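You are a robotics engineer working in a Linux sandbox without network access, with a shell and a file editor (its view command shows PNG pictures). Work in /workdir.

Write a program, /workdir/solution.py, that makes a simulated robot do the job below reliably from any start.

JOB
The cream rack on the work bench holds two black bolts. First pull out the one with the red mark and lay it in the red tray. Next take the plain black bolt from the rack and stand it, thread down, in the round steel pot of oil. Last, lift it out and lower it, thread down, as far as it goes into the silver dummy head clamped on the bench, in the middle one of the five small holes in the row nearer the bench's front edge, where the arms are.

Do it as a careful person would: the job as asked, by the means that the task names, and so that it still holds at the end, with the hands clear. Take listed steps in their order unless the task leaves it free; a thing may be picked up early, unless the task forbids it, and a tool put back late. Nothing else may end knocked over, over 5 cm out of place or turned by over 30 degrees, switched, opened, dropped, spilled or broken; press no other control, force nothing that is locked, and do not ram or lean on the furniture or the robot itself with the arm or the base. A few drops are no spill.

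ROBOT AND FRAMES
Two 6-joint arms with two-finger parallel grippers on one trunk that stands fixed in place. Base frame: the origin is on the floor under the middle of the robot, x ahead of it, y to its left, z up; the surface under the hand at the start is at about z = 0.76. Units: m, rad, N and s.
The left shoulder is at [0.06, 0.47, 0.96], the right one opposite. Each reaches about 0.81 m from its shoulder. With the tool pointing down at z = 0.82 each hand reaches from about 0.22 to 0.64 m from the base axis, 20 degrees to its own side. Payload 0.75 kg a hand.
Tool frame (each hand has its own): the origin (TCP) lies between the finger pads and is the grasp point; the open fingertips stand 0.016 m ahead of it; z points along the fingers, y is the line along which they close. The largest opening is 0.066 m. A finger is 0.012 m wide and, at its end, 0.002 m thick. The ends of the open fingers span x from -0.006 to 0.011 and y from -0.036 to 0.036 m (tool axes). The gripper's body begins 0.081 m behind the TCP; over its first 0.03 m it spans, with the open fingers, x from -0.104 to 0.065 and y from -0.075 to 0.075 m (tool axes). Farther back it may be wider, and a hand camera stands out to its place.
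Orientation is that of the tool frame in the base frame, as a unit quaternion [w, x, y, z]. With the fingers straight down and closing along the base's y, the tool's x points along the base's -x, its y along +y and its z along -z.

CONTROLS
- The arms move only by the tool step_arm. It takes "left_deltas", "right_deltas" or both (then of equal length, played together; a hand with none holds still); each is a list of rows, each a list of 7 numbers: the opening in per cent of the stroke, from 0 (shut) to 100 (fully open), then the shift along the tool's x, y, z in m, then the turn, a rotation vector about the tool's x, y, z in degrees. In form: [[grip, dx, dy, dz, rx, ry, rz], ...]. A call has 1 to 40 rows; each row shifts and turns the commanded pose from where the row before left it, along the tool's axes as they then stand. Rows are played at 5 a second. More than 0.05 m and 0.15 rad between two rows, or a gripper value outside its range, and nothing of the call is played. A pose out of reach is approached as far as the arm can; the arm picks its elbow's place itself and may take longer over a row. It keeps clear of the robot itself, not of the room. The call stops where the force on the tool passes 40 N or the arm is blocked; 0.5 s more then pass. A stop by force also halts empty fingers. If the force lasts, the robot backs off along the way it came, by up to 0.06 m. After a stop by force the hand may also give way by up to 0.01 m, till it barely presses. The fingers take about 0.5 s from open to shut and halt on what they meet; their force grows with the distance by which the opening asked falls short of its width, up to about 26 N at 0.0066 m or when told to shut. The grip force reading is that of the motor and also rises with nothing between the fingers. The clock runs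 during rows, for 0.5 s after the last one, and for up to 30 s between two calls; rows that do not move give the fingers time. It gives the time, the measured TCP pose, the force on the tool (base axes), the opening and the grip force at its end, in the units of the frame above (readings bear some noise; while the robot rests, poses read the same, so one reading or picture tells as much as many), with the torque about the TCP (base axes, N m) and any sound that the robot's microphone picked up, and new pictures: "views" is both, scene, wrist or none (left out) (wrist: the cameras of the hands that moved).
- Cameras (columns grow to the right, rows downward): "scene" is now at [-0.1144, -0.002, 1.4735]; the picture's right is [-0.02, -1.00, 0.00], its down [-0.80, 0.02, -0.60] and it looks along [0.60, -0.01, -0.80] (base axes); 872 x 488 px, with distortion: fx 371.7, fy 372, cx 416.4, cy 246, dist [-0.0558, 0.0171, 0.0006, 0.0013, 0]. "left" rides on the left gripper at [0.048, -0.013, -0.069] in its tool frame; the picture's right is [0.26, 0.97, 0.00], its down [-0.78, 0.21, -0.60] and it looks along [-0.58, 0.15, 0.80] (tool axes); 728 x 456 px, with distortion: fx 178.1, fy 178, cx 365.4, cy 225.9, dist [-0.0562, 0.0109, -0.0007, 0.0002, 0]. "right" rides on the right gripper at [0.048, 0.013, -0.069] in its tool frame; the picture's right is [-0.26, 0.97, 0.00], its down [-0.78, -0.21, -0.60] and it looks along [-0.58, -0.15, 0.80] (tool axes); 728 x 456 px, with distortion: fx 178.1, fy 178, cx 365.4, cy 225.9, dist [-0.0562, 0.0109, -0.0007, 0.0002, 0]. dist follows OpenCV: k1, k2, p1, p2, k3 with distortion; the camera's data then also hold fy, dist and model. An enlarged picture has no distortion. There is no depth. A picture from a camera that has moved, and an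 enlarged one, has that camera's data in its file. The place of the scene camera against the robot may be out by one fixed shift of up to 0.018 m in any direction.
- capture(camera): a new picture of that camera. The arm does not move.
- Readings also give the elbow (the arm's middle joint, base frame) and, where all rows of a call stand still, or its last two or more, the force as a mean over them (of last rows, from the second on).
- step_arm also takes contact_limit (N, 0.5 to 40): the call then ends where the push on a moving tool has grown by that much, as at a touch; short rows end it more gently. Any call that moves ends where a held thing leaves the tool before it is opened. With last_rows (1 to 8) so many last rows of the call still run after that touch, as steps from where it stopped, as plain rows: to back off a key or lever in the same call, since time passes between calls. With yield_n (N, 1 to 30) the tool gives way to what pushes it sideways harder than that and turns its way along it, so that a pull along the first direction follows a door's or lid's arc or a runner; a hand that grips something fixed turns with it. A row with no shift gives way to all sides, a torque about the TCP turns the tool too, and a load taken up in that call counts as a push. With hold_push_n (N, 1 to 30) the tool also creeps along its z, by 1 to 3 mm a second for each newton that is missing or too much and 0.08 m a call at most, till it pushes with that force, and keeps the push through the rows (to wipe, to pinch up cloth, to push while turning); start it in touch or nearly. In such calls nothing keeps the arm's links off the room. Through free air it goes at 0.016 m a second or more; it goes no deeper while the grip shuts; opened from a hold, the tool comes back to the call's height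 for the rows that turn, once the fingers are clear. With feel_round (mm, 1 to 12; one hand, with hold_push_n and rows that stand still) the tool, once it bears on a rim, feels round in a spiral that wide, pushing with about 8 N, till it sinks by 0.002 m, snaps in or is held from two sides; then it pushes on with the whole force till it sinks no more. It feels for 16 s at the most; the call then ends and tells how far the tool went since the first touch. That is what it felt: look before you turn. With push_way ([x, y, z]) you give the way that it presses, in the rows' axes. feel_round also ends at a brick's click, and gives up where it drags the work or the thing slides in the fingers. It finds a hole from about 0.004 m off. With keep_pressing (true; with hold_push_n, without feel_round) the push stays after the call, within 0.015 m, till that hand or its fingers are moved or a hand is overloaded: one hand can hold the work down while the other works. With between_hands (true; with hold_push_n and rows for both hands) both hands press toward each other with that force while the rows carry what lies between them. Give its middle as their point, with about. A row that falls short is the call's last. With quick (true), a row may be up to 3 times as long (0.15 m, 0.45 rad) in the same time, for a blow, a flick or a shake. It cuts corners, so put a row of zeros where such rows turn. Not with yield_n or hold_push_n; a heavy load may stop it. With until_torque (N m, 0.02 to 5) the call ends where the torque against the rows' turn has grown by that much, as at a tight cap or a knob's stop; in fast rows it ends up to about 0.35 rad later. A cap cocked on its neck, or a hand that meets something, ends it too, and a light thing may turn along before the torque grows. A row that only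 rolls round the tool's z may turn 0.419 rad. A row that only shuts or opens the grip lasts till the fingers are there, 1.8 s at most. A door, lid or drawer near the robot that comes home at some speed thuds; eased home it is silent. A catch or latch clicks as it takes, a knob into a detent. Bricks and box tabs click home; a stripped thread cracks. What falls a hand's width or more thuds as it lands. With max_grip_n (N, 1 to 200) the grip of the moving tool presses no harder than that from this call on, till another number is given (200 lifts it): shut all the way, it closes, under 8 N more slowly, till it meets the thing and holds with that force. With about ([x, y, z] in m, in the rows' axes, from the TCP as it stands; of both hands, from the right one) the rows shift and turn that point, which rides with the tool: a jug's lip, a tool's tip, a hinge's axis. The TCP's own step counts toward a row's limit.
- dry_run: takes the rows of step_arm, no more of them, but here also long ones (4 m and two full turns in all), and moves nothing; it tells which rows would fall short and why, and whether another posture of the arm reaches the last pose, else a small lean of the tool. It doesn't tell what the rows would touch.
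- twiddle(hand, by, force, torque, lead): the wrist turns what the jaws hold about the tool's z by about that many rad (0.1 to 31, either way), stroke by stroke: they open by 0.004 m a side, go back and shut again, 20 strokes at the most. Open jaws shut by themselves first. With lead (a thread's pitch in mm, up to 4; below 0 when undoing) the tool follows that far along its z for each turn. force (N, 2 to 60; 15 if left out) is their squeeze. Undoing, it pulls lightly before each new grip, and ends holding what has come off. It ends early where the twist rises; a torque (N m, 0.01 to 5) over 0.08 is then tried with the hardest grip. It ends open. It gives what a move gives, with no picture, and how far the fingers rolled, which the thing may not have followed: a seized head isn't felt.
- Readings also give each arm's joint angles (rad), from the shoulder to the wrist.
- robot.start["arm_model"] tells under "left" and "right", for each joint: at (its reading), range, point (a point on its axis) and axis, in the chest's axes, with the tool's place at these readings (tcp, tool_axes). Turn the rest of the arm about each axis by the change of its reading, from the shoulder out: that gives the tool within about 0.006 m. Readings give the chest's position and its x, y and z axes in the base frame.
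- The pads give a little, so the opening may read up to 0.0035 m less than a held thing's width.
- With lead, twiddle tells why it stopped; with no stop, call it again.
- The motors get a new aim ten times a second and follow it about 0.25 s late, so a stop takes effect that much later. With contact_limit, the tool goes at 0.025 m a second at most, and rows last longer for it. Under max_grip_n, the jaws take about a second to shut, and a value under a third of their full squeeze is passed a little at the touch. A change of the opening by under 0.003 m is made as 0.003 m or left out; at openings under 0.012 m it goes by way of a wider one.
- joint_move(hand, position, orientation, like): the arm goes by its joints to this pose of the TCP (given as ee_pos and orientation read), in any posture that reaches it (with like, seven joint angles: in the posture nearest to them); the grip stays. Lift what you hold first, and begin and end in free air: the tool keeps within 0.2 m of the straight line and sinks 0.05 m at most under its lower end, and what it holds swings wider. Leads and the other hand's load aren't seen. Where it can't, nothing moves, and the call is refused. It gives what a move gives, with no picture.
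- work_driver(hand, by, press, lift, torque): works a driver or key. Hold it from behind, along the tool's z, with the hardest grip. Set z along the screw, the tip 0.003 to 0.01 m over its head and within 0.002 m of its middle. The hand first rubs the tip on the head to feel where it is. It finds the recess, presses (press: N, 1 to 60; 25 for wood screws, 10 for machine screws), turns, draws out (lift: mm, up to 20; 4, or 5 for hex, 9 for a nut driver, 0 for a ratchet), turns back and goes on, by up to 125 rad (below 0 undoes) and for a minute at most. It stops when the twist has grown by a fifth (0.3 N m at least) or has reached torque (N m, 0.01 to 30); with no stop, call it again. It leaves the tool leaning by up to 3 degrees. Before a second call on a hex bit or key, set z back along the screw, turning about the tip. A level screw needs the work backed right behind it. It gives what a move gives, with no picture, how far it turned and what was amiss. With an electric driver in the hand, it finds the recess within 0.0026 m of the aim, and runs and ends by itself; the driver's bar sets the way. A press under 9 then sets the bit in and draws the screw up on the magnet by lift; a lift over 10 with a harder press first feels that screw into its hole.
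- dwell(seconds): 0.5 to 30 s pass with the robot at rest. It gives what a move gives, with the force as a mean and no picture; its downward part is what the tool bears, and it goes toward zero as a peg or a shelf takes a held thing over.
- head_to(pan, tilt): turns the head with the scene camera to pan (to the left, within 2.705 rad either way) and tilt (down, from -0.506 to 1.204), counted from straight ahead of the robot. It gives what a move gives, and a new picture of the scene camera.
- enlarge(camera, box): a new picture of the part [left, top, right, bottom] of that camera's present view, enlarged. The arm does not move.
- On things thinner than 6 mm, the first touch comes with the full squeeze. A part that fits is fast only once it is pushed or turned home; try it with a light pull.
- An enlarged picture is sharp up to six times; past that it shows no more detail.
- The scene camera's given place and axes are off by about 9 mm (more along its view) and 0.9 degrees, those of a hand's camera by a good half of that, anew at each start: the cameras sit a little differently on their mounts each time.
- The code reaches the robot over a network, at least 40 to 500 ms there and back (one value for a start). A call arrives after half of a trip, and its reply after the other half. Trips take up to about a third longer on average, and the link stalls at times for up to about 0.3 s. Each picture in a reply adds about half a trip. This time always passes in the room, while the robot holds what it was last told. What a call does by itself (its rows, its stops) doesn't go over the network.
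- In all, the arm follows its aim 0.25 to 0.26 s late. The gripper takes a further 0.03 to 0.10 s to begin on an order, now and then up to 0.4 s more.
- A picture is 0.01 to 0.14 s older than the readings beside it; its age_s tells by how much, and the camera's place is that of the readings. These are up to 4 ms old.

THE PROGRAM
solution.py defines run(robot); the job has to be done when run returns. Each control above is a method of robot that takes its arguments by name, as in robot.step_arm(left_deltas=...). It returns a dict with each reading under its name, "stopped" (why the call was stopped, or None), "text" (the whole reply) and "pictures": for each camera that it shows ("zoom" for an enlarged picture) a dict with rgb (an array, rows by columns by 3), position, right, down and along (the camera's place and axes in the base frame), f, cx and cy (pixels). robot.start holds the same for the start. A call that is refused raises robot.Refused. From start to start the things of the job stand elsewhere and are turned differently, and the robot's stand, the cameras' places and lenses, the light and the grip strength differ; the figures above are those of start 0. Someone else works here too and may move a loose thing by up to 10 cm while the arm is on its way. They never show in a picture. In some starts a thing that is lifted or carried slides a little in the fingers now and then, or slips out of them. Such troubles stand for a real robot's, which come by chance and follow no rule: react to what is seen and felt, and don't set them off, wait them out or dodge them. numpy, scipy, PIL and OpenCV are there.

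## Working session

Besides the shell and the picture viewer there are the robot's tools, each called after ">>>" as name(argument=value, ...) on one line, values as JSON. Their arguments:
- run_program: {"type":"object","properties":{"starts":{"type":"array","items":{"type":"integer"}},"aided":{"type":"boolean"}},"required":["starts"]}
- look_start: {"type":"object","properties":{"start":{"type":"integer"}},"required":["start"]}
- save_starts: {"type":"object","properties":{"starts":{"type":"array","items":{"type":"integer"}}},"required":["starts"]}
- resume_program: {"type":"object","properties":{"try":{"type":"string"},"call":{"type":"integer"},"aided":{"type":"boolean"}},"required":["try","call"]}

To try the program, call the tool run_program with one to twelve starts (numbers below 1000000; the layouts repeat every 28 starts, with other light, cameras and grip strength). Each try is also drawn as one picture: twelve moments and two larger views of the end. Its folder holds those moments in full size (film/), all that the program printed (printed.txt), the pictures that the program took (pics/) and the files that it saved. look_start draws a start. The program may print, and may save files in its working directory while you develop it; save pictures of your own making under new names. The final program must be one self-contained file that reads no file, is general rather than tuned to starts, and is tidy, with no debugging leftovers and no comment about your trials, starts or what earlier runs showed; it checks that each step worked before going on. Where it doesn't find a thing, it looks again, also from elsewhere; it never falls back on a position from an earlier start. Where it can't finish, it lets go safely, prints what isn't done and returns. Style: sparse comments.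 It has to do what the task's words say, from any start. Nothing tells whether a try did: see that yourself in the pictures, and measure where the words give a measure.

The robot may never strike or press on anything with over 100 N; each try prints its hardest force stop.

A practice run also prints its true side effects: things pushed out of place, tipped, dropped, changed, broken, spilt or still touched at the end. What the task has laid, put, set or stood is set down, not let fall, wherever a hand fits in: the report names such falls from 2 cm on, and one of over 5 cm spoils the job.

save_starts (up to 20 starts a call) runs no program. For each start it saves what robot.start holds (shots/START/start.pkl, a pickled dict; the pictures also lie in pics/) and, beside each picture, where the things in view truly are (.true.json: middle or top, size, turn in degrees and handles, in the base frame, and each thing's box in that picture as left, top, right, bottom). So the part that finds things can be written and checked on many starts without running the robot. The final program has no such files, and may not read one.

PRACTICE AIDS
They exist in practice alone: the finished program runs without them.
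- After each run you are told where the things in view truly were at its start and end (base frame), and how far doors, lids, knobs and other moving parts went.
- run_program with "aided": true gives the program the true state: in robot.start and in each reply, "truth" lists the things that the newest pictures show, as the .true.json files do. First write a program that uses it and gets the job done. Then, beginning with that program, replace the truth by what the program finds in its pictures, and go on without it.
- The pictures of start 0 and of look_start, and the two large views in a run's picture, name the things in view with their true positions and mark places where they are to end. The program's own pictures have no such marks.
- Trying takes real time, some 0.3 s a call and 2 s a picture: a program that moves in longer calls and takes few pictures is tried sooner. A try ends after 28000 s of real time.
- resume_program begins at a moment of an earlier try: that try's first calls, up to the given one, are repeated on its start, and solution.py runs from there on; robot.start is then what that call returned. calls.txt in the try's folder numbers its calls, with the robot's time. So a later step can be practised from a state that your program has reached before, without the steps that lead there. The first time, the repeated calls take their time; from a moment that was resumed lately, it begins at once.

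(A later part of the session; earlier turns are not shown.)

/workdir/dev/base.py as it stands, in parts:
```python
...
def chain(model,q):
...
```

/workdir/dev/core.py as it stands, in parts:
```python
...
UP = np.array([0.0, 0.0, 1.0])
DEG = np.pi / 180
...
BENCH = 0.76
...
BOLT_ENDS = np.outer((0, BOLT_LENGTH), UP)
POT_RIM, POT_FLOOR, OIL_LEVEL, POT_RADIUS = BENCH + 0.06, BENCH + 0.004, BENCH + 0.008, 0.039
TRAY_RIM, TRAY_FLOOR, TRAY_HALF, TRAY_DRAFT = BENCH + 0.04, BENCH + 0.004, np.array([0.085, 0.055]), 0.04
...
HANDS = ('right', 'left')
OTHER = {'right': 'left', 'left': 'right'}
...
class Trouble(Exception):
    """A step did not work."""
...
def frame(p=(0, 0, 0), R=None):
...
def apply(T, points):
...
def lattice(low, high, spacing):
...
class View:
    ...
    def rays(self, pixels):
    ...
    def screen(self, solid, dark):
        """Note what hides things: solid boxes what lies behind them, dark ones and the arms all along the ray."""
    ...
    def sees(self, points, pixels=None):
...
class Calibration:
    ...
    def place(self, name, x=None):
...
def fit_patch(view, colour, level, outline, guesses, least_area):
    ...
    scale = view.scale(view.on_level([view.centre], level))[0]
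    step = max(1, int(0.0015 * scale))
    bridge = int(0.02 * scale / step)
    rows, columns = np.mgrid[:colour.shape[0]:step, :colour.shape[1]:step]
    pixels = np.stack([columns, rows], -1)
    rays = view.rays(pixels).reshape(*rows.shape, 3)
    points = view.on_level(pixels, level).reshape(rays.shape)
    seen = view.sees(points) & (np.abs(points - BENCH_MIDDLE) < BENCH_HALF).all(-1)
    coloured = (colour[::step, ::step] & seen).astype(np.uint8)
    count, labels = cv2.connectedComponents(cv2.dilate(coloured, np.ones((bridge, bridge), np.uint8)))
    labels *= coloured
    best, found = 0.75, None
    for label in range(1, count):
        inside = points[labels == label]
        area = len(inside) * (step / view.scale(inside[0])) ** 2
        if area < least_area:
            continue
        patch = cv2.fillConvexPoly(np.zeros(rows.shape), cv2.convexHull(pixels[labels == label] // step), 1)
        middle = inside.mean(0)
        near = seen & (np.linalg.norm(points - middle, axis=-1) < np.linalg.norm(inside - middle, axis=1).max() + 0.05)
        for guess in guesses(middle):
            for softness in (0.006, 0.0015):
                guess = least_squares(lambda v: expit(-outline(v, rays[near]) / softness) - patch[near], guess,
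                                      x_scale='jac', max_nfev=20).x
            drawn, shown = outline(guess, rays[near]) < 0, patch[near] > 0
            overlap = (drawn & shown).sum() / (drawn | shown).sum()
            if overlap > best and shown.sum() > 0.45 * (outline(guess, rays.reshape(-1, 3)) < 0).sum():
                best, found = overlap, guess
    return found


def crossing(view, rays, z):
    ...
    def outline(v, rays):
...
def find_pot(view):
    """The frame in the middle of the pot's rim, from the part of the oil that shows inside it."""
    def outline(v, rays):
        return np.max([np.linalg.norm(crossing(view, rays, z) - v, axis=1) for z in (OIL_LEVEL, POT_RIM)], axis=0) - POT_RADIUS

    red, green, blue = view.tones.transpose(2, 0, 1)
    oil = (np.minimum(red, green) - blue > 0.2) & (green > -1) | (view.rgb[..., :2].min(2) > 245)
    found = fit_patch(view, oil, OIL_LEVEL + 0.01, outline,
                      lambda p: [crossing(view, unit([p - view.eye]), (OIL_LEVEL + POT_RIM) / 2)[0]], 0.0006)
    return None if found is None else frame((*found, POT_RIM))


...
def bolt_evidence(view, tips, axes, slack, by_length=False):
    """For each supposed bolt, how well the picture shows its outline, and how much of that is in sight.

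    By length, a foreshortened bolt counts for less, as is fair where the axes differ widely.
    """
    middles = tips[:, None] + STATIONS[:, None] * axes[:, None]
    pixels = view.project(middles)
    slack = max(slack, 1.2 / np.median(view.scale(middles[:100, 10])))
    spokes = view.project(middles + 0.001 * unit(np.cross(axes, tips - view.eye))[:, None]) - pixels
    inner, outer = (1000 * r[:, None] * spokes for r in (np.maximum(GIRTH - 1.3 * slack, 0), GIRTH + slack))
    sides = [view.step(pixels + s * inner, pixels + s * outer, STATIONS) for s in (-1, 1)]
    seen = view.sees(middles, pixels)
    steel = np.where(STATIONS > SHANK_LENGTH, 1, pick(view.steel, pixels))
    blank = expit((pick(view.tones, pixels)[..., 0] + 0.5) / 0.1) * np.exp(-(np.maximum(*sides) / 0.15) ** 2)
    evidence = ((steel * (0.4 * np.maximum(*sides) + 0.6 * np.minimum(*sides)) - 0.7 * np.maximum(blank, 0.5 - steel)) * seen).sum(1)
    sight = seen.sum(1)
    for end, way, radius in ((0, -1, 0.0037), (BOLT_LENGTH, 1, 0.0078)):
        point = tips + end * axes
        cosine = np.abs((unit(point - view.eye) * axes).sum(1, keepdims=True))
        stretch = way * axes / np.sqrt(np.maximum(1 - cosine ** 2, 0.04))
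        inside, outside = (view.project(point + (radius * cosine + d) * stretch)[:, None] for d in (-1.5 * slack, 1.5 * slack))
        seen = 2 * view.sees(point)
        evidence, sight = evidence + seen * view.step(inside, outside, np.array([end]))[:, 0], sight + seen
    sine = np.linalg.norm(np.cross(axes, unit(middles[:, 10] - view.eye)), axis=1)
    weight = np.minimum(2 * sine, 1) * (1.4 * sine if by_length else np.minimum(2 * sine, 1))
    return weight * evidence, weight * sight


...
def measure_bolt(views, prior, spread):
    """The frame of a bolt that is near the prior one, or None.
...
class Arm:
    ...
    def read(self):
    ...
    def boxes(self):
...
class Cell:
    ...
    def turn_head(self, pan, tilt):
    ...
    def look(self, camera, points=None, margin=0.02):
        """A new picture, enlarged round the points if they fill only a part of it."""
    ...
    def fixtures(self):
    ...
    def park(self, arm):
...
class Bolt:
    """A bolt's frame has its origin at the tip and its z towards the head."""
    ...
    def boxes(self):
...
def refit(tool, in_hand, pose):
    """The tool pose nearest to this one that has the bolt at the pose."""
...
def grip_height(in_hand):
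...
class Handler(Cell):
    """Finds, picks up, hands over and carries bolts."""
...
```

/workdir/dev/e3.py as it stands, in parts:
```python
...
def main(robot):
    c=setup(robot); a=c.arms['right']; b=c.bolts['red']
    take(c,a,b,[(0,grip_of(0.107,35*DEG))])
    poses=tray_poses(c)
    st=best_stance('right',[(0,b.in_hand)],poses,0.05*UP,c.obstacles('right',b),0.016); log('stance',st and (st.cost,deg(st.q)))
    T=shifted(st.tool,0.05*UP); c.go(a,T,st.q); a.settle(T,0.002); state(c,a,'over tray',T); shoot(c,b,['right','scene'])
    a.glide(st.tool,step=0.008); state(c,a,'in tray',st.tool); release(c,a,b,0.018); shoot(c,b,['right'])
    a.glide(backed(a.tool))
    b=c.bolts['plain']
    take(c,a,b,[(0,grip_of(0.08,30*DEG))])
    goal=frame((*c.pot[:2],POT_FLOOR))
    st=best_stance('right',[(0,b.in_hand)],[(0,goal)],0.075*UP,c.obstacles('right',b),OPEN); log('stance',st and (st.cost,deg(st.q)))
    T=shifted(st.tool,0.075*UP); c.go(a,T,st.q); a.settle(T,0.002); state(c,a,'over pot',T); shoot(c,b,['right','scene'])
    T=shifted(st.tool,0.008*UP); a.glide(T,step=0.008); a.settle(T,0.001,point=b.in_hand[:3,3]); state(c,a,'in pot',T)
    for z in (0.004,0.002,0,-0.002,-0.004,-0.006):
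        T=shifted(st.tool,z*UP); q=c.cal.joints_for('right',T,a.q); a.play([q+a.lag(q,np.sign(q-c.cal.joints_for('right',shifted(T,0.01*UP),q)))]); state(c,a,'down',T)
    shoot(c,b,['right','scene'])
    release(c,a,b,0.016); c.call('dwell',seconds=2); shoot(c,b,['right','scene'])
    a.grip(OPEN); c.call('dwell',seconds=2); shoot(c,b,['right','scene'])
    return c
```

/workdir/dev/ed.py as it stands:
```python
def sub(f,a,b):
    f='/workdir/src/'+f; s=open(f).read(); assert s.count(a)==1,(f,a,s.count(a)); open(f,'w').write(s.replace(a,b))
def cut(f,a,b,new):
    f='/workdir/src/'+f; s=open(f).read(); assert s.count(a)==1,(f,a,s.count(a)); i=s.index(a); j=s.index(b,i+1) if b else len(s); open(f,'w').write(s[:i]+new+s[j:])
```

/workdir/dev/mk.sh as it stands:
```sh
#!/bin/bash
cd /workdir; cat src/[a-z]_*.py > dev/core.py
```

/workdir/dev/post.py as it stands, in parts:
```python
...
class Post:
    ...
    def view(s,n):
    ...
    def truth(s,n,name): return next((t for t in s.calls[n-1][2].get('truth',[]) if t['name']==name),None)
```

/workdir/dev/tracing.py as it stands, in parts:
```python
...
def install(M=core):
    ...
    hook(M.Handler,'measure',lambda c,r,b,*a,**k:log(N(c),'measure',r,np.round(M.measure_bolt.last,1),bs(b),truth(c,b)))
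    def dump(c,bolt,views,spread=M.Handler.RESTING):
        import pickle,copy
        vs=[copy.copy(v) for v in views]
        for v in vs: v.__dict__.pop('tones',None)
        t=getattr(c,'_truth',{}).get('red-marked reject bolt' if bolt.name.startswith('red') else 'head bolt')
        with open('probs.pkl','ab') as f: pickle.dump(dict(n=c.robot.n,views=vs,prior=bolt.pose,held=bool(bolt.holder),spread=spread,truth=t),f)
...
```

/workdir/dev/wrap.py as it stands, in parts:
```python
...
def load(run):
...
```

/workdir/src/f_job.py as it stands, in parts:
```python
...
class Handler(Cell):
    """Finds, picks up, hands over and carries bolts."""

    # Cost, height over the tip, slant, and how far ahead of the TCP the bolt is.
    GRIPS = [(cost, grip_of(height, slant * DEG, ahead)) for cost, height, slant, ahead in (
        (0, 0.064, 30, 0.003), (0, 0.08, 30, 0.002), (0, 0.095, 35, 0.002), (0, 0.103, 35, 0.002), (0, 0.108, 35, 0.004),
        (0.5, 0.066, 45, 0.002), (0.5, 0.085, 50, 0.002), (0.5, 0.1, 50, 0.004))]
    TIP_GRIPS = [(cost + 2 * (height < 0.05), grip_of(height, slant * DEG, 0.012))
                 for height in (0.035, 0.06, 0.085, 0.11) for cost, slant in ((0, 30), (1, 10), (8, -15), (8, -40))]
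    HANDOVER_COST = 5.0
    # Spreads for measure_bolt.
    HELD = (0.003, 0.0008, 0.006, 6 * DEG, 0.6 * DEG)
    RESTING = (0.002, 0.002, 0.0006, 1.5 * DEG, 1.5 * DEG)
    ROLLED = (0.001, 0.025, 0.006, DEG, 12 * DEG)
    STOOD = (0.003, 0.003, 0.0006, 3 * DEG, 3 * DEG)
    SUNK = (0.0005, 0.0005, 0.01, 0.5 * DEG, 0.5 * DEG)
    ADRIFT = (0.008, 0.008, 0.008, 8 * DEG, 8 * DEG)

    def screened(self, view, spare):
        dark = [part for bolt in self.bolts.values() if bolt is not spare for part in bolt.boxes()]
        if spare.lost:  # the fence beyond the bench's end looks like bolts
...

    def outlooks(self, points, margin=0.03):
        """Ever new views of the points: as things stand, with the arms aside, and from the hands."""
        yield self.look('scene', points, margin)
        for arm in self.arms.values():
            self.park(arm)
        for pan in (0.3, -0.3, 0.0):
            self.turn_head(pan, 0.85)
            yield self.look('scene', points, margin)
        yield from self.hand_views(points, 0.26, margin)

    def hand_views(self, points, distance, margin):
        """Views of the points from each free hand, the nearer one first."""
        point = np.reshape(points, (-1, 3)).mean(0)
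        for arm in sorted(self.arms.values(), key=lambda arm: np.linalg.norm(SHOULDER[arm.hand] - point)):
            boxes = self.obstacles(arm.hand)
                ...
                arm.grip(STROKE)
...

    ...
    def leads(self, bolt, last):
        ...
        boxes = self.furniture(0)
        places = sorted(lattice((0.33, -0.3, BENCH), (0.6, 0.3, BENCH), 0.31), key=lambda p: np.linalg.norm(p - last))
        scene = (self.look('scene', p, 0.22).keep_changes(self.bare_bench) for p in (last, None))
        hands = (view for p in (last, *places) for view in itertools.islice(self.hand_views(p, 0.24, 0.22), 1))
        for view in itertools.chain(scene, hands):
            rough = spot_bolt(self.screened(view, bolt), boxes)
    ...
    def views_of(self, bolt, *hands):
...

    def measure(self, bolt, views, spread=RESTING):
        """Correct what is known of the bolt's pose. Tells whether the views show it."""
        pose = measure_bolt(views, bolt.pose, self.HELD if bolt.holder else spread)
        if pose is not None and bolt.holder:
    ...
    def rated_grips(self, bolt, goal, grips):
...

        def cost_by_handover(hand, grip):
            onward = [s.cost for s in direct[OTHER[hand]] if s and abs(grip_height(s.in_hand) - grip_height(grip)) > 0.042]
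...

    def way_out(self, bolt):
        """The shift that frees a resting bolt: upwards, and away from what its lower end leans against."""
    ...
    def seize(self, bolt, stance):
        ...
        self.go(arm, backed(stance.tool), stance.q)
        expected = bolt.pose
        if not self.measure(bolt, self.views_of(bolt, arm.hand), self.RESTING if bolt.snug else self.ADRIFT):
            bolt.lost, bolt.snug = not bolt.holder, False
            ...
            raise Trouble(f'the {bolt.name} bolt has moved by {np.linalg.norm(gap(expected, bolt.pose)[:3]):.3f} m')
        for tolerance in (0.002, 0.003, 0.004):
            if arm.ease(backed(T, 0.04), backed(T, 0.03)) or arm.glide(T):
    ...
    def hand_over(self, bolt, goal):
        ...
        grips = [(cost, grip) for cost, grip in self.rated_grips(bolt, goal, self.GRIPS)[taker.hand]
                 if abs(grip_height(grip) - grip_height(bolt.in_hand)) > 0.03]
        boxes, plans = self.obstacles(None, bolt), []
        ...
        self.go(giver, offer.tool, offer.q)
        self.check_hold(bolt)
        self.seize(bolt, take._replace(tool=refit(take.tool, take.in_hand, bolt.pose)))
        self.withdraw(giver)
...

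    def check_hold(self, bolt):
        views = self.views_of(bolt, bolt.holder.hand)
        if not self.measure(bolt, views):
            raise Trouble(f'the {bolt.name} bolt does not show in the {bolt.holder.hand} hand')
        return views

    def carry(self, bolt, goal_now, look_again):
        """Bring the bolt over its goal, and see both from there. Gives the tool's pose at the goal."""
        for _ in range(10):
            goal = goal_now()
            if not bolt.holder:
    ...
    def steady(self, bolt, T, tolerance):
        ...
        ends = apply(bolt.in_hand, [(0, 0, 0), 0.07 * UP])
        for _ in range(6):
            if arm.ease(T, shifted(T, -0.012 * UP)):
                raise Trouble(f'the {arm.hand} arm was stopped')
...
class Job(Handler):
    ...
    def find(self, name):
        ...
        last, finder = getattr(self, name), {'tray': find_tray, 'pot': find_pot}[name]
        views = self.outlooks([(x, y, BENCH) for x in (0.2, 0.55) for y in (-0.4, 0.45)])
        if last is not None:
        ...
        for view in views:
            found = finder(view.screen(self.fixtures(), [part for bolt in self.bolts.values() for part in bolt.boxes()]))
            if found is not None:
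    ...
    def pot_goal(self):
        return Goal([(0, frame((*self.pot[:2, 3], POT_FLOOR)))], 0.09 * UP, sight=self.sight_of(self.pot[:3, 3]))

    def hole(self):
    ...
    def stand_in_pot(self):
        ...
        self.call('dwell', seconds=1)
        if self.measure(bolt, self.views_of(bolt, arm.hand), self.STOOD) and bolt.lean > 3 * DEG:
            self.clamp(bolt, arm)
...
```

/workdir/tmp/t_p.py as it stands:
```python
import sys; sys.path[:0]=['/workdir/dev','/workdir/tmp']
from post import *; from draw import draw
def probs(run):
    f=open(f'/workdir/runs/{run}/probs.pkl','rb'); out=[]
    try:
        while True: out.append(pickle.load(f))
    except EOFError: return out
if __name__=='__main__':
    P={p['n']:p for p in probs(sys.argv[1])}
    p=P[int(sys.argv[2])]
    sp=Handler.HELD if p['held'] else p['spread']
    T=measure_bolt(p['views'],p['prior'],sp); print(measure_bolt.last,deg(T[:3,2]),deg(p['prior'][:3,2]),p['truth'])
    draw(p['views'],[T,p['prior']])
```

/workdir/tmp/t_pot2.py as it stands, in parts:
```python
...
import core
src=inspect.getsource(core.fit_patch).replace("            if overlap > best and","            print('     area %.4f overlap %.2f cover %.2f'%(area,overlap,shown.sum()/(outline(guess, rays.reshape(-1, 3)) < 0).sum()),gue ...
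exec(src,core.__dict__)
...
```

View /workdir/tmp/m.png

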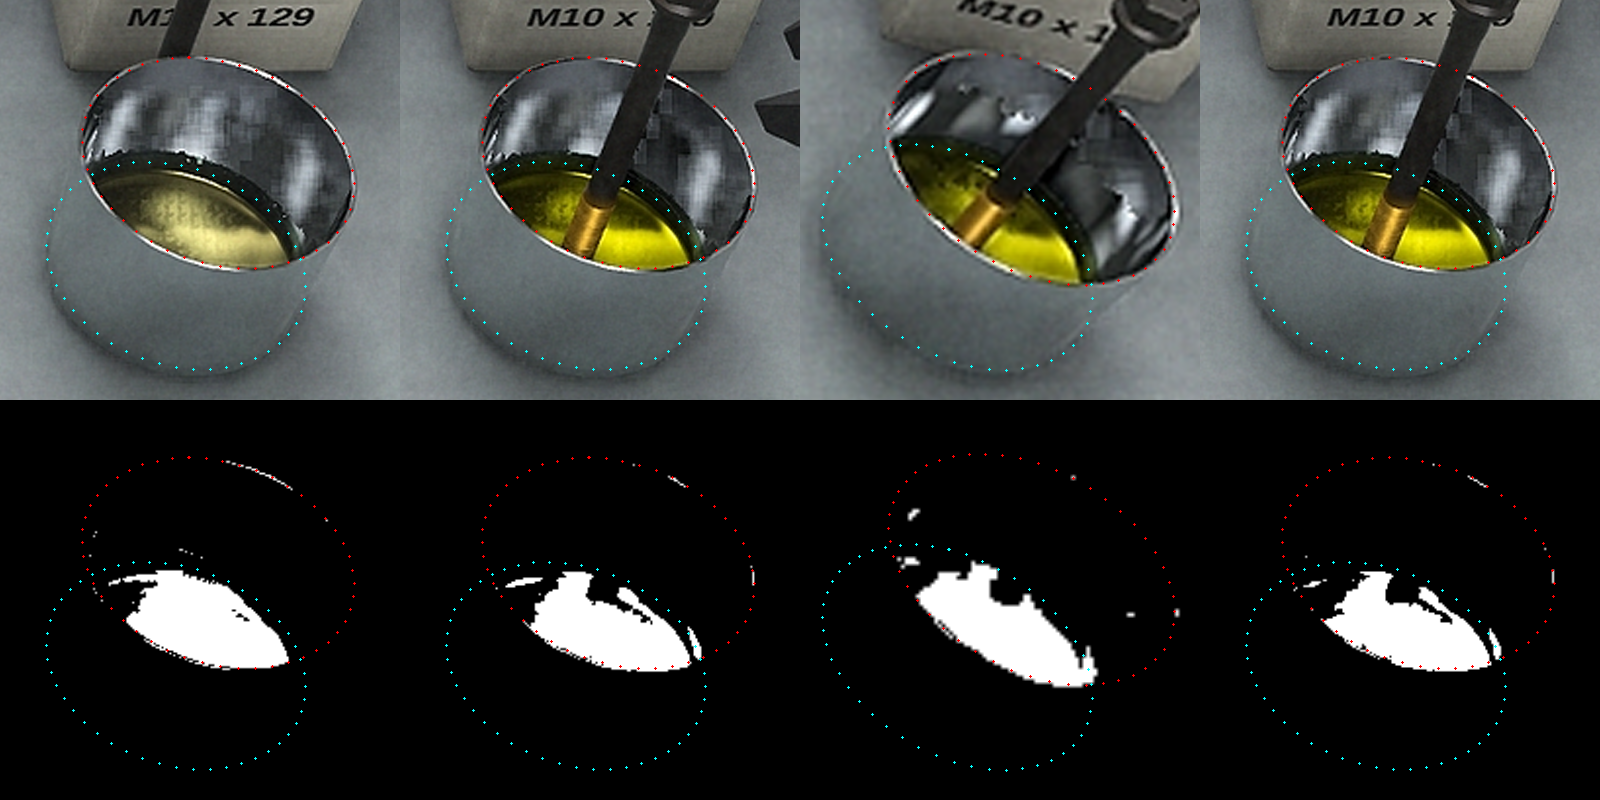

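```bash
cd /workdir/dev; python - <<'E'
from ed import *
sub('b_see.py',"coloured = (colour[::step, ::step] & seen).astype(np.uint8)\n","coloured = cv2.morphologyEx(colour[::step, ::step].astype(np.uint8), cv2.MORPH_OPEN, np.ones((3, 3))) * seen\n")
sub('b_see.py',"(OIL_LEVEL + POT_RIM) / 2)[0]], 0.0006)","(OIL_LEVEL + POT_RIM) / 2)[0]], 0.0004)")
E
cd /workdir; cp dev/core.py dev/core_old.py; bash dev/mk.sh; cat > tmp/t_pot4.py <<'E'
import sys,re,glob; sys.path[:0]=['/workdir/dev','/workdir/tmp']
from post import *
import core_old
from multiprocessing import Pool
def one(run):
    p=Post(run); j=p.job; log=open(f'/workdir/runs/{run}/log.txt').read(); out=[]
    ns={int(n):'pot' for n in re.findall(r'#(\d+) found pot',log)}
    ns.update({int(n):'tray' for n in re.findall(r'#(\d+) found tray',log)})
    if run=='029_start22': ns.update({n:'pot' for n in (226,227,231,233,235,251,252,254,256)})
    for n,name in ns.items():
        t=p.truth(n,{'pot':'steel oil pot','tray':'red parts tray'}[name]); b=p.truth(n,'head bolt')
        if not t: continue
        dark=Bolt('',frame(np.array(b['centre'])-0.071*UP)).boxes() if b and b['tilt']<5 else []
        v=p.view(n).screen(j.fixtures(),dark)
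        r=[getattr(m,'find_'+name)(v) for m in (core_old,core)]
        out.append((run,n,name,*[np.full(2,np.nan) if x is None else mm(x[:2,3]-t['centre'][:2]) for x in r]))
    return out
if __name__=='__main__':
    runs=[r.split('/')[-1] for r in sorted(glob.glob('/workdir/runs/02[2349]_*'))]
    R=Pool(2).map(one,runs)
    for name in ('pot','tray'):
        E=[]
        for rows in R:
            rows=[r for r in rows if r[2]==name]
            m=np.nanmedian([r[4] for r in rows],0)
            for r in rows:
                e=np.r_[r[3]-m,r[4]-m]; E.append(e)
                if not np.abs(e).max()<3: print(r[:3],e.round(1))
        E=np.array(E); print(name,len(E),np.sqrt(np.nanmean(E**2,0)),np.isnan(E).sum(0))
E
time python tmp/t_pot4.py
```

```text
Still running in the background as job /tmp/bash_jobs.1000/880ec4ea4180 (pid 6573).
```

```bash
cd /workdir/dev; python - <<'E'
from ed import *
F='f_job.py'
sub(F,"    HANDOVER_COST = 5.0\n","    HANDOVER_COST, ASIDE_COST = 5.0, 30.0\n")
sub(F,"    RESTING = (","    DIPPED = (0.003, 0.0008, 0.0007, 6 * DEG, 0.6 * DEG)\n    RESTING = (")
cut(F,"        def cost_by_handover(hand, grip):","    def way_out",'''        def indirect(hand, grip):
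            onward = [s.cost for s in direct[OTHER[hand]] if s and abs(grip_height(s.in_hand) - grip_height(grip)) > 0.042]
            return self.HANDOVER_COST + min(onward, default=self.ASIDE_COST)

        return {hand: [(min(stance.cost if stance else np.inf, cost + indirect(hand, grip)), grip)
                       for (cost, grip), stance in zip(grips, direct[hand])] for hand in HANDS}

''')
sub(F,"                 if abs(grip_height(grip) - grip_height(bolt.in_hand)) > 0.03]","                 if cost < self.ASIDE_COST and abs(grip_height(grip) - grip_height(bolt.in_hand)) > 0.03]")
sub(F,"    def measure(self, bolt, views, spread=RESTING):","    def measure(self, bolt, views, spread):")
sub(F,"pose = measure_bolt(views, bolt.pose, self.HELD if bolt.holder else spread)","pose = measure_bolt(views, bolt.pose, spread)")
sub(F,"        expected = bolt.pose\n        if not self.measure(bolt, self.views_of(bolt, arm.hand), self.RESTING if bolt.snug else self.ADRIFT):",
"        expected, spread = bolt.pose, self.HELD if bolt.holder else self.RESTING if bolt.snug else self.ADRIFT\n        if not self.measure(bolt, self.views_of(bolt, arm.hand), spread):")
sub(F,"(0.002, 0.003, 0.004)","(0.002, 0.003, 0.006)")
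cut(F,"    def check_hold(self, bolt):","    def carry",'''    def check_hold(self, bolt, spread=HELD):
        if not self.measure(bolt, self.views_of(bolt, bolt.holder.hand), spread):
            raise Trouble(f'the {bolt.name} bolt does not show in the {bolt.holder.hand} hand')

''')
sub(F,"        for _ in range(10):\n            goal = goal_now()","        for _ in range(6):\n            goal = goal_now()")
sub(F,"            self.check_hold(bolt)\n            T = refit(T, bolt.in_hand, upright)","            self.check_hold(bolt, self.DIPPED)\n            T = refit(T, bolt.in_hand, upright)")
sub(F,"bolt.lean > 3 * DEG","bolt.lean > 2 * DEG")
sub(F,"            if not self.measure(bolt, views):\n                raise Trouble('the plain bolt does not show over the hole')","            if not self.measure(bolt, views, self.HELD):\n                raise Trouble('the plain bolt does not show over the hole')")
# looking round the bench
cut(F,"    def outlooks(self, points, margin=0.03):","    def hand_views",'''    def scene_views(self, points):
        """Views of the points as things stand, then with the arms aside and the head turned."""
        yield self.look('scene', points, 0.03)
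        for arm in self.arms.values():
            self.park(arm)
        for pan in (0.3, -0.3, 0.0):
            self.turn_head(pan, 0.85)
            yield self.look('scene', points, 0.03)

    def outlooks(self, points):
        return itertools.chain(self.scene_views(points), self.hand_views(points, 0.26, 0.03))

    def tour(self, first):
        """Views of the bench from the hands, part by part, beginning at that place."""
        places = sorted(lattice((0.33, -0.3, BENCH), (0.6, 0.3, BENCH), 0.31), key=lambda p: np.linalg.norm(p - first))
        for p in (first, *places):
            yield from itertools.islice(self.hand_views(p, 0.24, 0.22), 1)

''')
sub(F,"""        places = sorted(lattice((0.33, -0.3, BENCH), (0.6, 0.3, BENCH), 0.31), key=lambda p: np.linalg.norm(p - last))
        scene =""","        scene =")
sub(F,"""        hands = (view for p in (last, *places) for view in itertools.islice(self.hand_views(p, 0.24, 0.22), 1))
        for view in itertools.chain(scene, hands):""","        for view in itertools.chain(scene, self.tour(last)):")
cut(F,"        views = self.outlooks([(x, y, BENCH) for x in (0.2, 0.55)","            found = finder(",'''        place = np.array([0.35, 0, BENCH]) if last is None else last[:3, 3] - 0.02 * UP
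        near = [] if last is None else [self.look('scene', place, 0.14)]
        for view in itertools.chain(near, self.scene_views(lattice((0.2, -0.4, BENCH), (0.55, 0.45, BENCH), 1)), self.tour(place)):
''')
E
cd /workdir; sed -i 's/def dump(c,bolt,views,spread=M.Handler.RESTING)/def dump(c,bolt,views,spread)/' dev/tracing.py; cat /tmp/bash_jobs.1000/880ec4ea4180/stdout; ls tmp/cal_* | wc -l
```

```text
19
```

```bash
cd /workdir; cat /tmp/bash_jobs.1000/880ec4ea4180/stdout; tail -12 /tmp/bash_jobs.1000/880ec4ea4180/stderr
```

```text
  File "/workdir/tmp/t_pot4.py", line 20, in <module>
    R=Pool(2).map(one,runs)
    return self._map_async(func, iterable, mapstar, chunksize).get()
           ~~~~~~~~~~~~~~~~~~~~~~~~~~~~~~~~~~~~~~~~~~~~~~~~~~~~~~~^^
    raise self._value
IndexError: list index out of range

real	15m30.912s
user	30m35.323s
sys	0m3.530s
```

```bash
cd /workdir; bash dev/mk.sh; sed -i "s/        if not t: continue/        if not t or not p.calls[n-1][2]['pictures'] or (name=='tray' and n%3): continue/; s/    runs=\[r.split.*/    runs=[r.split('cal_')[1][:-4] for r in sorted(glob.glob('\/workdir\/tmp\/cal_02[2349]_*'))]; print(len(runs))/" tmp/t_pot4.py; export OMP_NUM_THREADS=1 OPENBLAS_NUM_THREADS=1; time timeout 560 python tmp/t_pot4.py 2>&1 | tail -40
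```

```text
22
numpy/lib/_nanfunctions_impl.py:1214: RuntimeWarning: Mean of empty slice
  return np.nanmean(a, axis, out=out, keepdims=keepdims)
('022_start2', 58, 'pot') [2.8 2.5 0.  3.3]
('023_start10', 97, 'pot') [2.6 3.4 nan nan]
('023_start10', 135, 'pot') [0.8 0.9 nan nan]
('023_start10', 201, 'pot') [-0.2  0.6  nan  nan]
('023_start10', 209, 'pot') [ 0.  -0.7  nan  nan]
('023_start10', 217, 'pot') [0.8 0.8 nan nan]
('023_start10', 226, 'pot') [ 0.  -0.7  nan  nan]
('023_start10', 234, 'pot') [0.8 0.8 nan nan]
('023_start10', 243, 'pot') [ 0.  -0.7  nan  nan]
('023_start10', 251, 'pot') [0.6 1.4 nan nan]
('023_start10', 259, 'pot') [0.6 1.4 nan nan]
('024_start10', 117, 'pot') [0.3 2.  nan nan]
('024_start15', 138, 'pot') [ 3.6  1.5 -0.1 -0.5]
('024_start16', 74, 'pot') [3.1 2.3 1.2 0.6]
('029_start18', 74, 'pot') [3.1 1.1 1.4 0. ]
('029_start18', 90, 'pot') [3.2 1.9 0.1 0.2]
('029_start22', 74, 'pot') [3.1 2.1 0.7 0.1]
('029_start22', 210, 'pot') [1.4 0.6 nan nan]
('029_start22', 320, 'pot') [ 3.5  2.   0.  -0.7]
('029_start22', 367, 'pot') [4.2 3.3 nan nan]
('029_start22', 373, 'pot') [1.1 1.  nan nan]
('029_start22', 226, 'pot') [nan nan nan nan]
('029_start22', 227, 'pot') [ nan  nan  0.  -0.9]
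('029_start22', 231, 'pot') [nan nan nan nan]
('029_start22', 233, 'pot') [ nan  nan -0.4  0.1]
('029_start22', 235, 'pot') [nan nan nan nan]
('029_start22', 251, 'pot') [nan nan nan nan]
('029_start22', 252, 'pot') [ nan  nan  0.  -1.1]
('029_start22', 254, 'pot') [nan nan nan nan]
('029_start22', 256, 'pot') [ nan  nan -0.3  0. ]
pot 121 [1.4385 1.0797 0.5801 0.4935] [ 9  9 19 19]
tray 26 [0.2777 0.3305 0.2763 0.3234] [0 0 0 0]
real	3m28.163s
user	6m5.276s
sys	0m2.595s
```

```bash
cd /workdir; cat > tmp/t_pot5.py <<'E'
import sys,re,glob; sys.path[:0]=['/workdir/dev','/workdir/tmp']
from post import *
out=[]
for run in [r.split('cal_')[1][:-4] for r in sorted(glob.glob('/workdir/tmp/cal_02[2349]_*'))]:
    p=Post(run); j=p.job; log=open(f'/workdir/runs/{run}/log.txt').read()
    ns=[int(n) for n in re.findall(r'#(\d+) found pot',log)][:9]
    if run=='029_start22': ns+=[226,227,231,233,235,251,252,254,256,210,367,373]
    for n in ns:
        t=p.truth(n,'steel oil pot'); b=p.truth(n,'head bolt')
        if not t or not p.calls[n-1][2]['pictures']: continue
        dark=Bolt('',frame(np.array(b['centre'])-0.071*UP)).boxes() if b and b['tilt']<5 else []
        v=p.view(n).screen(j.fixtures(),dark); v.grey=v.grey.astype(np.float16)
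        out.append((run,n,v,t['centre']))
pickle.dump(out,open('tmp/potviews.pkl','wb')); print(len(out))
E
cat > tmp/t_pot6.py <<'E'
import sys,re,glob,inspect; sys.path[:0]=['/workdir/dev','/workdir/tmp']
from post import *
from multiprocessing import Pool
src=inspect.getsource(core.fit_patch).replace("            if overlap > best and","            LOG.append((overlap,area*1e4,shown.sum()/max(1,(outline(guess, rays.reshape(-1, 3)) < 0).sum())))\n            if overlap > best and")
exec(src,core.__dict__)
V=pickle.load(open('tmp/potviews.pkl','rb'))
def one(i):
    run,n,v,c=V[i]; core.LOG=[]; v.grey=v.grey.astype(np.float32); r=find_pot(v); del v.tones
    return run,n,np.full(2,np.nan) if r is None else mm(r[:2,3]-c[:2]),sorted(core.LOG)[::-1][:2]
R=Pool(2).map(one,range(len(V))); E=[]
for run in sorted({r[0] for r in R}):
    rows=[r for r in R if r[0]==run]; m=np.nanmedian([r[2] for r in rows],0)
    for r in rows:
        e=r[2]-m; E.append(e)
        if not np.abs(e).max()<2.5 or r[3][0][0]<0.8 or r[3][1:] and r[3][1][0]>0.55: print(r[:2],e.round(1),np.round(r[3],2).tolist())
E=np.array(E); print(len(E),np.sqrt(np.nanmean(E**2,0)),np.isnan(E).sum(0))
E
export OMP_NUM_THREADS=1 OPENBLAS_NUM_THREADS=1; time python tmp/t_pot5.py; time python tmp/t_pot6.py 2>&1 | tail -50
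```

```text
120
('022_start2', 58) [0.  3.3] [[0.92, 15.99, 0.94]]
('022_start5', 79) [-0.4 -0.2] [[0.79, 11.88, 0.79]]
('023_start10', 97) [nan nan] [[0.73, 9.28, 0.73]]
('023_start10', 135) [nan nan] [[0.73, 8.99, 0.74]]
('023_start10', 201) [nan nan] [[0.74, 9.12, 0.75]]
('023_start10', 209) [nan nan] [[0.74, 9.05, 0.75]]
('023_start10', 217) [nan nan] [[0.75, 9.12, 0.75]]
('023_start10', 226) [nan nan] [[0.74, 9.11, 0.75]]
('023_start10', 234) [nan nan] [[0.75, 9.15, 0.76]]
('023_start12', 118) [0.  0.1] [[0.8, 9.07, 0.5]]
('024_start10', 117) [nan nan] [[0.71, 9.1, 0.71]]
('024_start10', 123) [-0.9  0.2] [[0.75, 9.84, 0.76]]
('024_start15', 138) [-0.1 -0.5] [[0.79, 14.09, 0.8]]
('024_start15', 146) [0.  0.3] [[0.76, 8.67, 0.48]]
('029_start22', 138) [0.5 0.8] [[0.77, 9.39, 0.74]]
('029_start22', 175) [0.8 0.6] [[0.75, 9.29, 0.72]]
('029_start22', 190) [0.7 0.5] [[0.76, 9.35, 0.72]]
('029_start22', 210) [nan nan] [[0.67, 8.55, 0.67]]
('029_start22', 301) [ 0.4 -0.4] [[0.76, 9.64, 0.76]]
('029_start22', 320) [ 0.  -0.7] [[0.76, 9.59, 0.76], [0.27, 4.14, 1.51]]
('029_start22', 367) [nan nan] [[0.72, 9.5, 0.72]]
('029_start22', 226) [nan nan] [[0.57, 4.29, 0.33]]
('029_start22', 227) [ 0.  -0.9] [[0.79, 5.83, 0.47]]
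('029_start22', 231) [nan nan] [[0.71, 5.37, 0.42]]
('029_start22', 235) [nan nan] [[0.72, 5.68, 0.44]]
('029_start22', 251) [nan nan] [[0.58, 4.36, 0.34]]
('029_start22', 254) [nan nan] [[0.66, 5.17, 0.39]]
('029_start22', 210) [nan nan] [[0.67, 8.55, 0.67]]
('029_start22', 367) [nan nan] [[0.72, 9.5, 0.72]]
('029_start22', 373) [nan nan] [[0.75, 9.68, 0.75]]
120 [0.5801 0.4935] [18 18]
real	0m25.886s
user	0m24.426s
sys	0m1.288s

real	0m18.823s
user	0m35.352s
sys	0m1.331s
```

```bash
cd /workdir/dev; python - <<'E'
from ed import *
sub('b_see.py',"        return np.max([np.linalg.norm(crossing(view, rays, z) - v, axis=1) for z in (OIL_LEVEL, POT_RIM)], axis=0) - POT_RADIUS",
"        return np.max([np.linalg.norm(crossing(view, rays, z) - v, axis=1) - radius\n                       for z, radius in ((OIL_LEVEL, OIL_RADIUS), (POT_RIM, POT_RADIUS))], axis=0)")
sub('a_kin.py',"POT_RIM, POT_FLOOR, OIL_LEVEL, POT_RADIUS = BENCH + 0.06, BENCH + 0.004, BENCH + 0.008, 0.039","POT_RIM, POT_FLOOR, POT_RADIUS = BENCH + 0.06, BENCH + 0.004, 0.039\nOIL_LEVEL, OIL_RADIUS = BENCH + 0.008, 0.036")
sub('b_see.py',"shown.sum() > 0.45 *","shown.sum() > 0.4 *")
sub('b_see.py',"best, found = 0.75, None","best, found = 0.7, None")
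E
cd /workdir; bash dev/mk.sh; export OMP_NUM_THREADS=1 OPENBLAS_NUM_THREADS=1; cat >> tmp/t_pot6.py <<'E'
print('mean offset',np.nanmean([r[2] for r in R],0))
E
python tmp/t_pot6.py 2>&1 | tail -30; sed -i 's/OIL_RADIUS = BENCH + 0.008, 0.036/OIL_RADIUS = BENCH + 0.008, 0.039/' dev/core.py; python tmp/t_pot6.py 2>&1 | tail -2; bash dev/mk.sh
```

```text
('022_start2', 58) [0.8 3.9] [[0.91, 15.99, 1.08]]
('023_start10', 55) [2.6 1.2] [[0.91, 12.15, 1.05]]
('023_start10', 97) [ 0.8 -0.3] [[0.79, 9.28, 0.85]]
('023_start10', 135) [-0.1 -0.1] [[0.79, 8.99, 0.86]]
('024_start10', 117) [-1.3  0. ] [[0.78, 9.1, 0.83]]
('029_start22', 210) [-1.4 -0.8] [[0.74, 8.55, 0.77]]
('029_start22', 226) [nan nan] [[0.67, 4.29, 0.39]]
('029_start22', 231) [-0.6 -2.3] [[0.76, 5.37, 0.49]]
('029_start22', 235) [-0.6 -0.9] [[0.77, 5.68, 0.52]]
('029_start22', 251) [nan nan] [[0.67, 4.36, 0.4]]
('029_start22', 254) [-0.9 -1.9] [[0.75, 5.17, 0.46]]
('029_start22', 210) [-1.4 -0.8] [[0.74, 8.55, 0.77]]
120 [0.6383 0.6058] [2 2]
mean offset [-1.1364 -0.7602]
120 [0.5894 0.5171] [5 5]
mean offset [-2.2835  0.007 ]
```

```bash
cd /workdir; cat > tmp/t_ax2.py <<'E'
import sys,glob,inspect; sys.path[:0]=['/workdir/dev','/workdir/tmp']
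from t_p import *
from multiprocessing import Pool
src=inspect.getsource(core.bolt_evidence).replace("seen = 2 * view.sees(point)","seen = W * view.sees(point)")
exec(src,core.__dict__)
def one(run):
    out=[]; k=0
    for p in probs(run):
        if not p['held'] or not p['truth'] or p['truth'][0]<p['n']-3 or p['truth'][1]['tilt']>15: continue
        k+=1
        if k>8: break
        for v in p['views']: v.__dict__.pop('steel',None)
        c=np.array(p['truth'][1]['centre']); row=[]
        for core.W in (2,4):
            T=measure_bolt(p['views'],p['prior'],Handler.HELD); row.append(np.nan if T is None else mm(apply(T,0.071*UP)-c)[2])
        phase='hole' if c[0]>0.55 else 'in pot' if c[2]<0.87 else 'over pot' if c[2]<0.94 else 'hand'
        out.append((phase,run,p['n'],mm(apply(p['prior'],0.071*UP)-c)[2],*row))
    return out
runs=[r.split('/')[-2] for r in sorted(glob.glob('/workdir/runs/02[3489]_*/probs.pkl'))]
R=sum(Pool(2).map(one,runs),[])
for ph in ('over pot','in pot','hand','hole'):
    E=np.array([r[3:] for r in R if r[0]==ph]); print(ph,len(E),'mean',np.nanmean(E,0).round(1),'sd',np.nanstd(E,0).round(1))
    if 'pot' in ph: print(E.T)
E
export OMP_NUM_THREADS=1 OPENBLAS_NUM_THREADS=1; time timeout 570 python tmp/t_ax2.py 2>&1 | tail -30
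```

```text
over pot 26 mean [ 1.6 -1.4 -1.6] sd [5.7 1.  2.5]
[[ -0.7  -0.7  -0.8  -0.5  17.9  -1.4  -0.2   0.3  -2.9  16.9   0.   16.4  -4.2   0.7  -1.   -0.2  -0.8  -0.    1.5  -0.3   0.9   0.2  -1.    0.5   0.3   1.1]
 [ -1.2  -1.3  -1.2  -2.   -1.6  -1.4  -1.3  -2.4   0.8  -1.1  -0.6  -4.1  -0.3  -4.   -1.5  -0.4  -1.6  -1.7  -1.2  -1.6  -1.   -1.2  -0.8  -1.8  -1.4  -1.1]
 [ -1.2  -0.6  -1.3   0.5  -1.5  -1.4  -1.3  -2.    0.7  -2.3  -0.7  -2.4  -0.1  -2.2  -1.3  -0.4  -1.7  -1.7 -13.8  -1.1  -0.5  -1.2  -0.7  -1.8  -1.3  -1.1]]
in pot 13 mean [-1.  -2.  -1.1] sd [1.6 3.4 2.8]
[[-1.2 -1.3 -1.1 -1.6 -3.8 -1.2 -1.1 -1.4 -1.7 -1.4  4.  -0.8 -0.2]
 [-1.8 -1.2 -0.4 -3.7 -8.2 -5.9 -2.5  2.2  0.8  4.2 -1.3 -0.8 -7. ]
 [-1.3 -1.5 -0.2 -3.6 -8.1 -1.8 -2.2  1.   0.8  5.  -1.3 -0.8 -0.4]]
hand 16 mean [-0.   0.1  0. ] sd [1.7 1.6 1.9]
hole 53 mean [ 0.2 -0.6 -0.9] sd [2.6 0.9 0.7]
real	2m1.911s
user	3m34.710s
sys	0m7.657s
```

```bash
cd /workdir/dev; python - <<'E'
from ed import *
sub('f_job.py',"frame((*self.pot[:2, 3], POT_FLOOR))\n        if arm.glide","frame((*self.pot[:2, 3], POT_FLOOR - 0.002))\n        if arm.glide")
E
cd /workdir; cat > dev/final.sh <<'E'
#!/bin/bash
cd /workdir; cat src/[a-z]_*.py | grep -v '\.last = ' > solution.py
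python -c "import ast;ast.parse(open('solution.py').read())"; wc -l solution.py; awk 'length>130{print FILENAME": "FNR": "length}' solution.py
E
bash dev/final.sh; python - <<'E'
import ast,re
s=open('/workdir/solution.py').read(); t=ast.parse(s)
names=set()
for n in ast.walk(t):
    if isinstance(n,(ast.FunctionDef,ast.ClassDef)): names.add(n.name)
    if isinstance(n,ast.Name) and isinstance(n.ctx,ast.Store): names.add(n.id)
    if isinstance(n,ast.Attribute) and isinstance(n.ctx,ast.Store): names.add(n.attr)
    if isinstance(n,ast.arg): names.add(n.arg)
    if isinstance(n,ast.alias): names.add(n.asname or n.name)
print([n for n in names if len(re.findall(r'\b'+n+r'\b',s))<2])
import builtins
print({n.id for n in ast.walk(t) if isinstance(n,ast.Name) and n.id not in names and not hasattr(builtins,n.id)})
E
```

```text
1773 solution.py
solution.py: 332: 134
solution.py: 660: 133
solution.py: 773: 133
solution.py: 1338: 132
solution.py: 1462: 151
solution.py: 1480: 137
solution.py: 1584: 131
['force', 'run']
{'trouble'}
```

>>> run_program(starts=[26,27])

```text
start 26: the program ran to its end; ended at 341 s after 187 calls; force stops 0; side effects: none; picture: runs/032_start26/film.png
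truly, at the start (base frame, m): red-marked reject bolt middle [0.55, -0.312, 0.837], turned 48.0 degrees; reject tray top [0.363, 0.06, 0.764], turned 66.0 degrees; head bolt middle [0.5, -0.268, 0.837], turned -90.0 degrees; steel oil pot middle [0.435, -0.115, 0.79], turned 169.0 degrees; red parts tray middle [0.363, 0.06, 0.78], turned 66.0 degrees; black run-in button middle [0.515, -0.402, 0.836], slid to -0.0 (shut 0.0, open 0.004); dummy head on the bench middle [0.63, 0.033, 0.843], turned -90.0 degrees; green run-out button middle [0.515, -0.462, 0.836], slid to -0.0 (shut 0.0, open 0.004); probe tool zero button middle [0.518, 0.403, 1.016], slid to -0.0 (shut 0.0, open 0.004); bolt rack middle [0.6, -0.29, 0.79], turned -90.0 degrees; right seat foot middle [0.52, 0.391, 0.89], slid to -0.0 (shut 0.0, open 0.003); probe tool slide switch middle [0.518, 0.447, 1.016], slid to 0.0 (shut 0.0, open 0.012); main switch middle [0.655, -0.432, 0.844], turned to 90.0 degrees (shut 0.0, open 90.0); fourth probe middle [0.52, 0.439, 0.845], slid to -0.0 (shut 0.0, open 0.014)
truly, at the end (base frame, m): red-marked reject bolt middle [0.362, 0.062, 0.771], turned 178.0 degrees; reject tray top [0.363, 0.06, 0.764], turned 66.0 degrees; head bolt middle [0.582, 0.046, 0.843], turned -56.0 degrees; steel oil pot middle [0.435, -0.115, 0.79], turned 169.0 degrees; probe tool zero button middle [0.518, 0.403, 1.016], slid to -0.0 (shut 0.0, open 0.004); probe tool slide switch middle [0.518, 0.447, 1.016], slid to 0.0 (shut 0.0, open 0.012); multi-probe tool middle [0.531, 0.535, 0.973], turned -90.0 degrees; right seat foot middle [0.52, 0.391, 0.89], slid to -0.0 (shut 0.0, open 0.003); fourth probe middle [0.52, 0.439, 0.845], slid to -0.0 (shut 0.0, open 0.014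); black run-in button middle [0.515, -0.402, 0.836], slid to -0.0 (shut 0.0, open 0.004); green run-out button middle [0.515, -0.462, 0.836], slid to -0.0 (shut 0.0, open 0.004); third probe middle [0.52, 0.535, 0.845], slid to -0.0 (shut 0.0, open 0.014); second probe middle [0.52, 0.631, 0.845], slid to -0.0 (shut 0.0, open 0.014); main switch middle [0.655, -0.432, 0.844], turned to 90.0 degrees (shut 0.0, open 90.0)
truly, parts that move: black run-in button slides from 0 (shut) to 4 (open) mm: -0 at the start, -0 to -0 on the way, -0 at the end; green run-out button slides from 0 (shut) to 4 (open) mm: -0 at the start, -0 to -0 on the way, -0 at the end; probe tool zero button slides from 0 (shut) to 4 (open) mm: -0 at the start, -0 to -0 on the way, -0 at the end; right seat foot slides from 0 (shut) to 3 (open) mm: -0 at the start, -0 to -0 on the way, -0 at the end; probe tool slide switch slides from 0 (shut) to 12 (open) mm: 0 at the start, 0 to 0 on the way, 0 at the end; main switch turns from 0 (shut) to 90 (open) degrees: 90 at the start, 90 to 90 on the way, 90 at the end; fourth probe slides from 0 (shut) to 14 (open) mm: -0 at the start, -0 to -0 on the way, -0 at the end; third probe slides from 0 (shut) to 14 (open) mm: -0 at the start, -0 to -0 on the way, -0 at the end
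Done

start 27: the program ran to its end; ended at 465 s after 270 calls; force stops 0; side effects: none; picture: runs/032_start27/film.png
truly, at the start (base frame, m): red-marked reject bolt middle [0.55, -0.212, 0.837], turned 48.0 degrees; reject tray top [0.39, 0.096, 0.764], turned -2.0 degrees; head bolt middle [0.5, -0.168, 0.837], turned -90.0 degrees; steel oil pot middle [0.291, -0.056, 0.79], turned -56.0 degrees; black run-in button middle [0.515, -0.303, 0.836], slid to -0.0 (shut 0.0, open 0.004); red parts tray middle [0.39, 0.096, 0.78], turned -2.0 degrees; green run-out button middle [0.515, -0.363, 0.836], slid to -0.0 (shut 0.0, open 0.004); bolt rack middle [0.6, -0.19, 0.79], turned -90.0 degrees; main switch middle [0.655, -0.333, 0.844], turned to 90.0 degrees (shut 0.0, open 90.0); dummy head on the bench middle [0.63, 0.133, 0.843], turned -90.0 degrees
truly, at the end (base frame, m): red-marked reject bolt middle [0.387, 0.101, 0.771], turned -81.0 degrees; reject tray top [0.39, 0.096, 0.764], turned -2.0 degrees; head bolt middle [0.582, 0.145, 0.843], turned -24.0 degrees; steel oil pot middle [0.291, -0.056, 0.79], turned -56.0 degrees; probe tool zero button middle [0.518, 0.503, 1.016], slid to -0.0 (shut 0.0, open 0.004); probe tool slide switch middle [0.518, 0.547, 1.016], slid to 0.0 (shut 0.0, open 0.012); right seat foot middle [0.52, 0.491, 0.89], slid to -0.0 (shut 0.0, open 0.003); fifth probe middle [0.52, 0.443, 0.845], slid to -0.0 (shut 0.0, open 0.014); multi-probe tool middle [0.531, 0.635, 0.973], turned -90.0 degrees; green run-out button middle [0.515, -0.363, 0.836], slid to -0.0 (shut 0.0, open 0.004); fourth probe middle [0.52, 0.539, 0.845], slid to -0.0 (shut 0.0, open 0.014); black run-in button middle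 [0.515, -0.303, 0.836], slid to -0.0 (shut 0.0, open 0.004); third probe middle [0.52, 0.635, 0.845], slid to -0.0 (shut 0.0, open 0.014)
truly, parts that move: black run-in button slides from 0 (shut) to 4 (open) mm: -0 at the start, -0 to -0 on the way, -0 at the end; green run-out button slides from 0 (shut) to 4 (open) mm: -0 at the start, -0 to -0 on the way, -0 at the end; main switch turns from 0 (shut) to 90 (open) degrees: 90 at the start, 90 to 90 on the way, 90 at the end; probe tool zero button slides from 0 (shut) to 4 (open) mm: -0 at the start, -0 to -0 on the way, -0 at the end; probe tool slide switch slides from 0 (shut) to 12 (open) mm: 0 at the start, 0 to 0 on the way, 0 at the end; fourth probe slides from 0 (shut) to 14 (open) mm: -0 at the start, -0 to -0 on the way, -0 at the end; third probe slides from 0 (shut) to 14 (open) mm: -0 at the start, -0 to -0 on the way, -0 at the end; right seat foot slides from 0 (shut) to 3 (open) mm: -0 at the start, -0 to -0 on the way, -0 at the end
Trouble: the plain bolt does not stand by itself
Trouble: the plain bolt does not stand by itself
Trouble: the plain bolt does not stand by itself
Done
```

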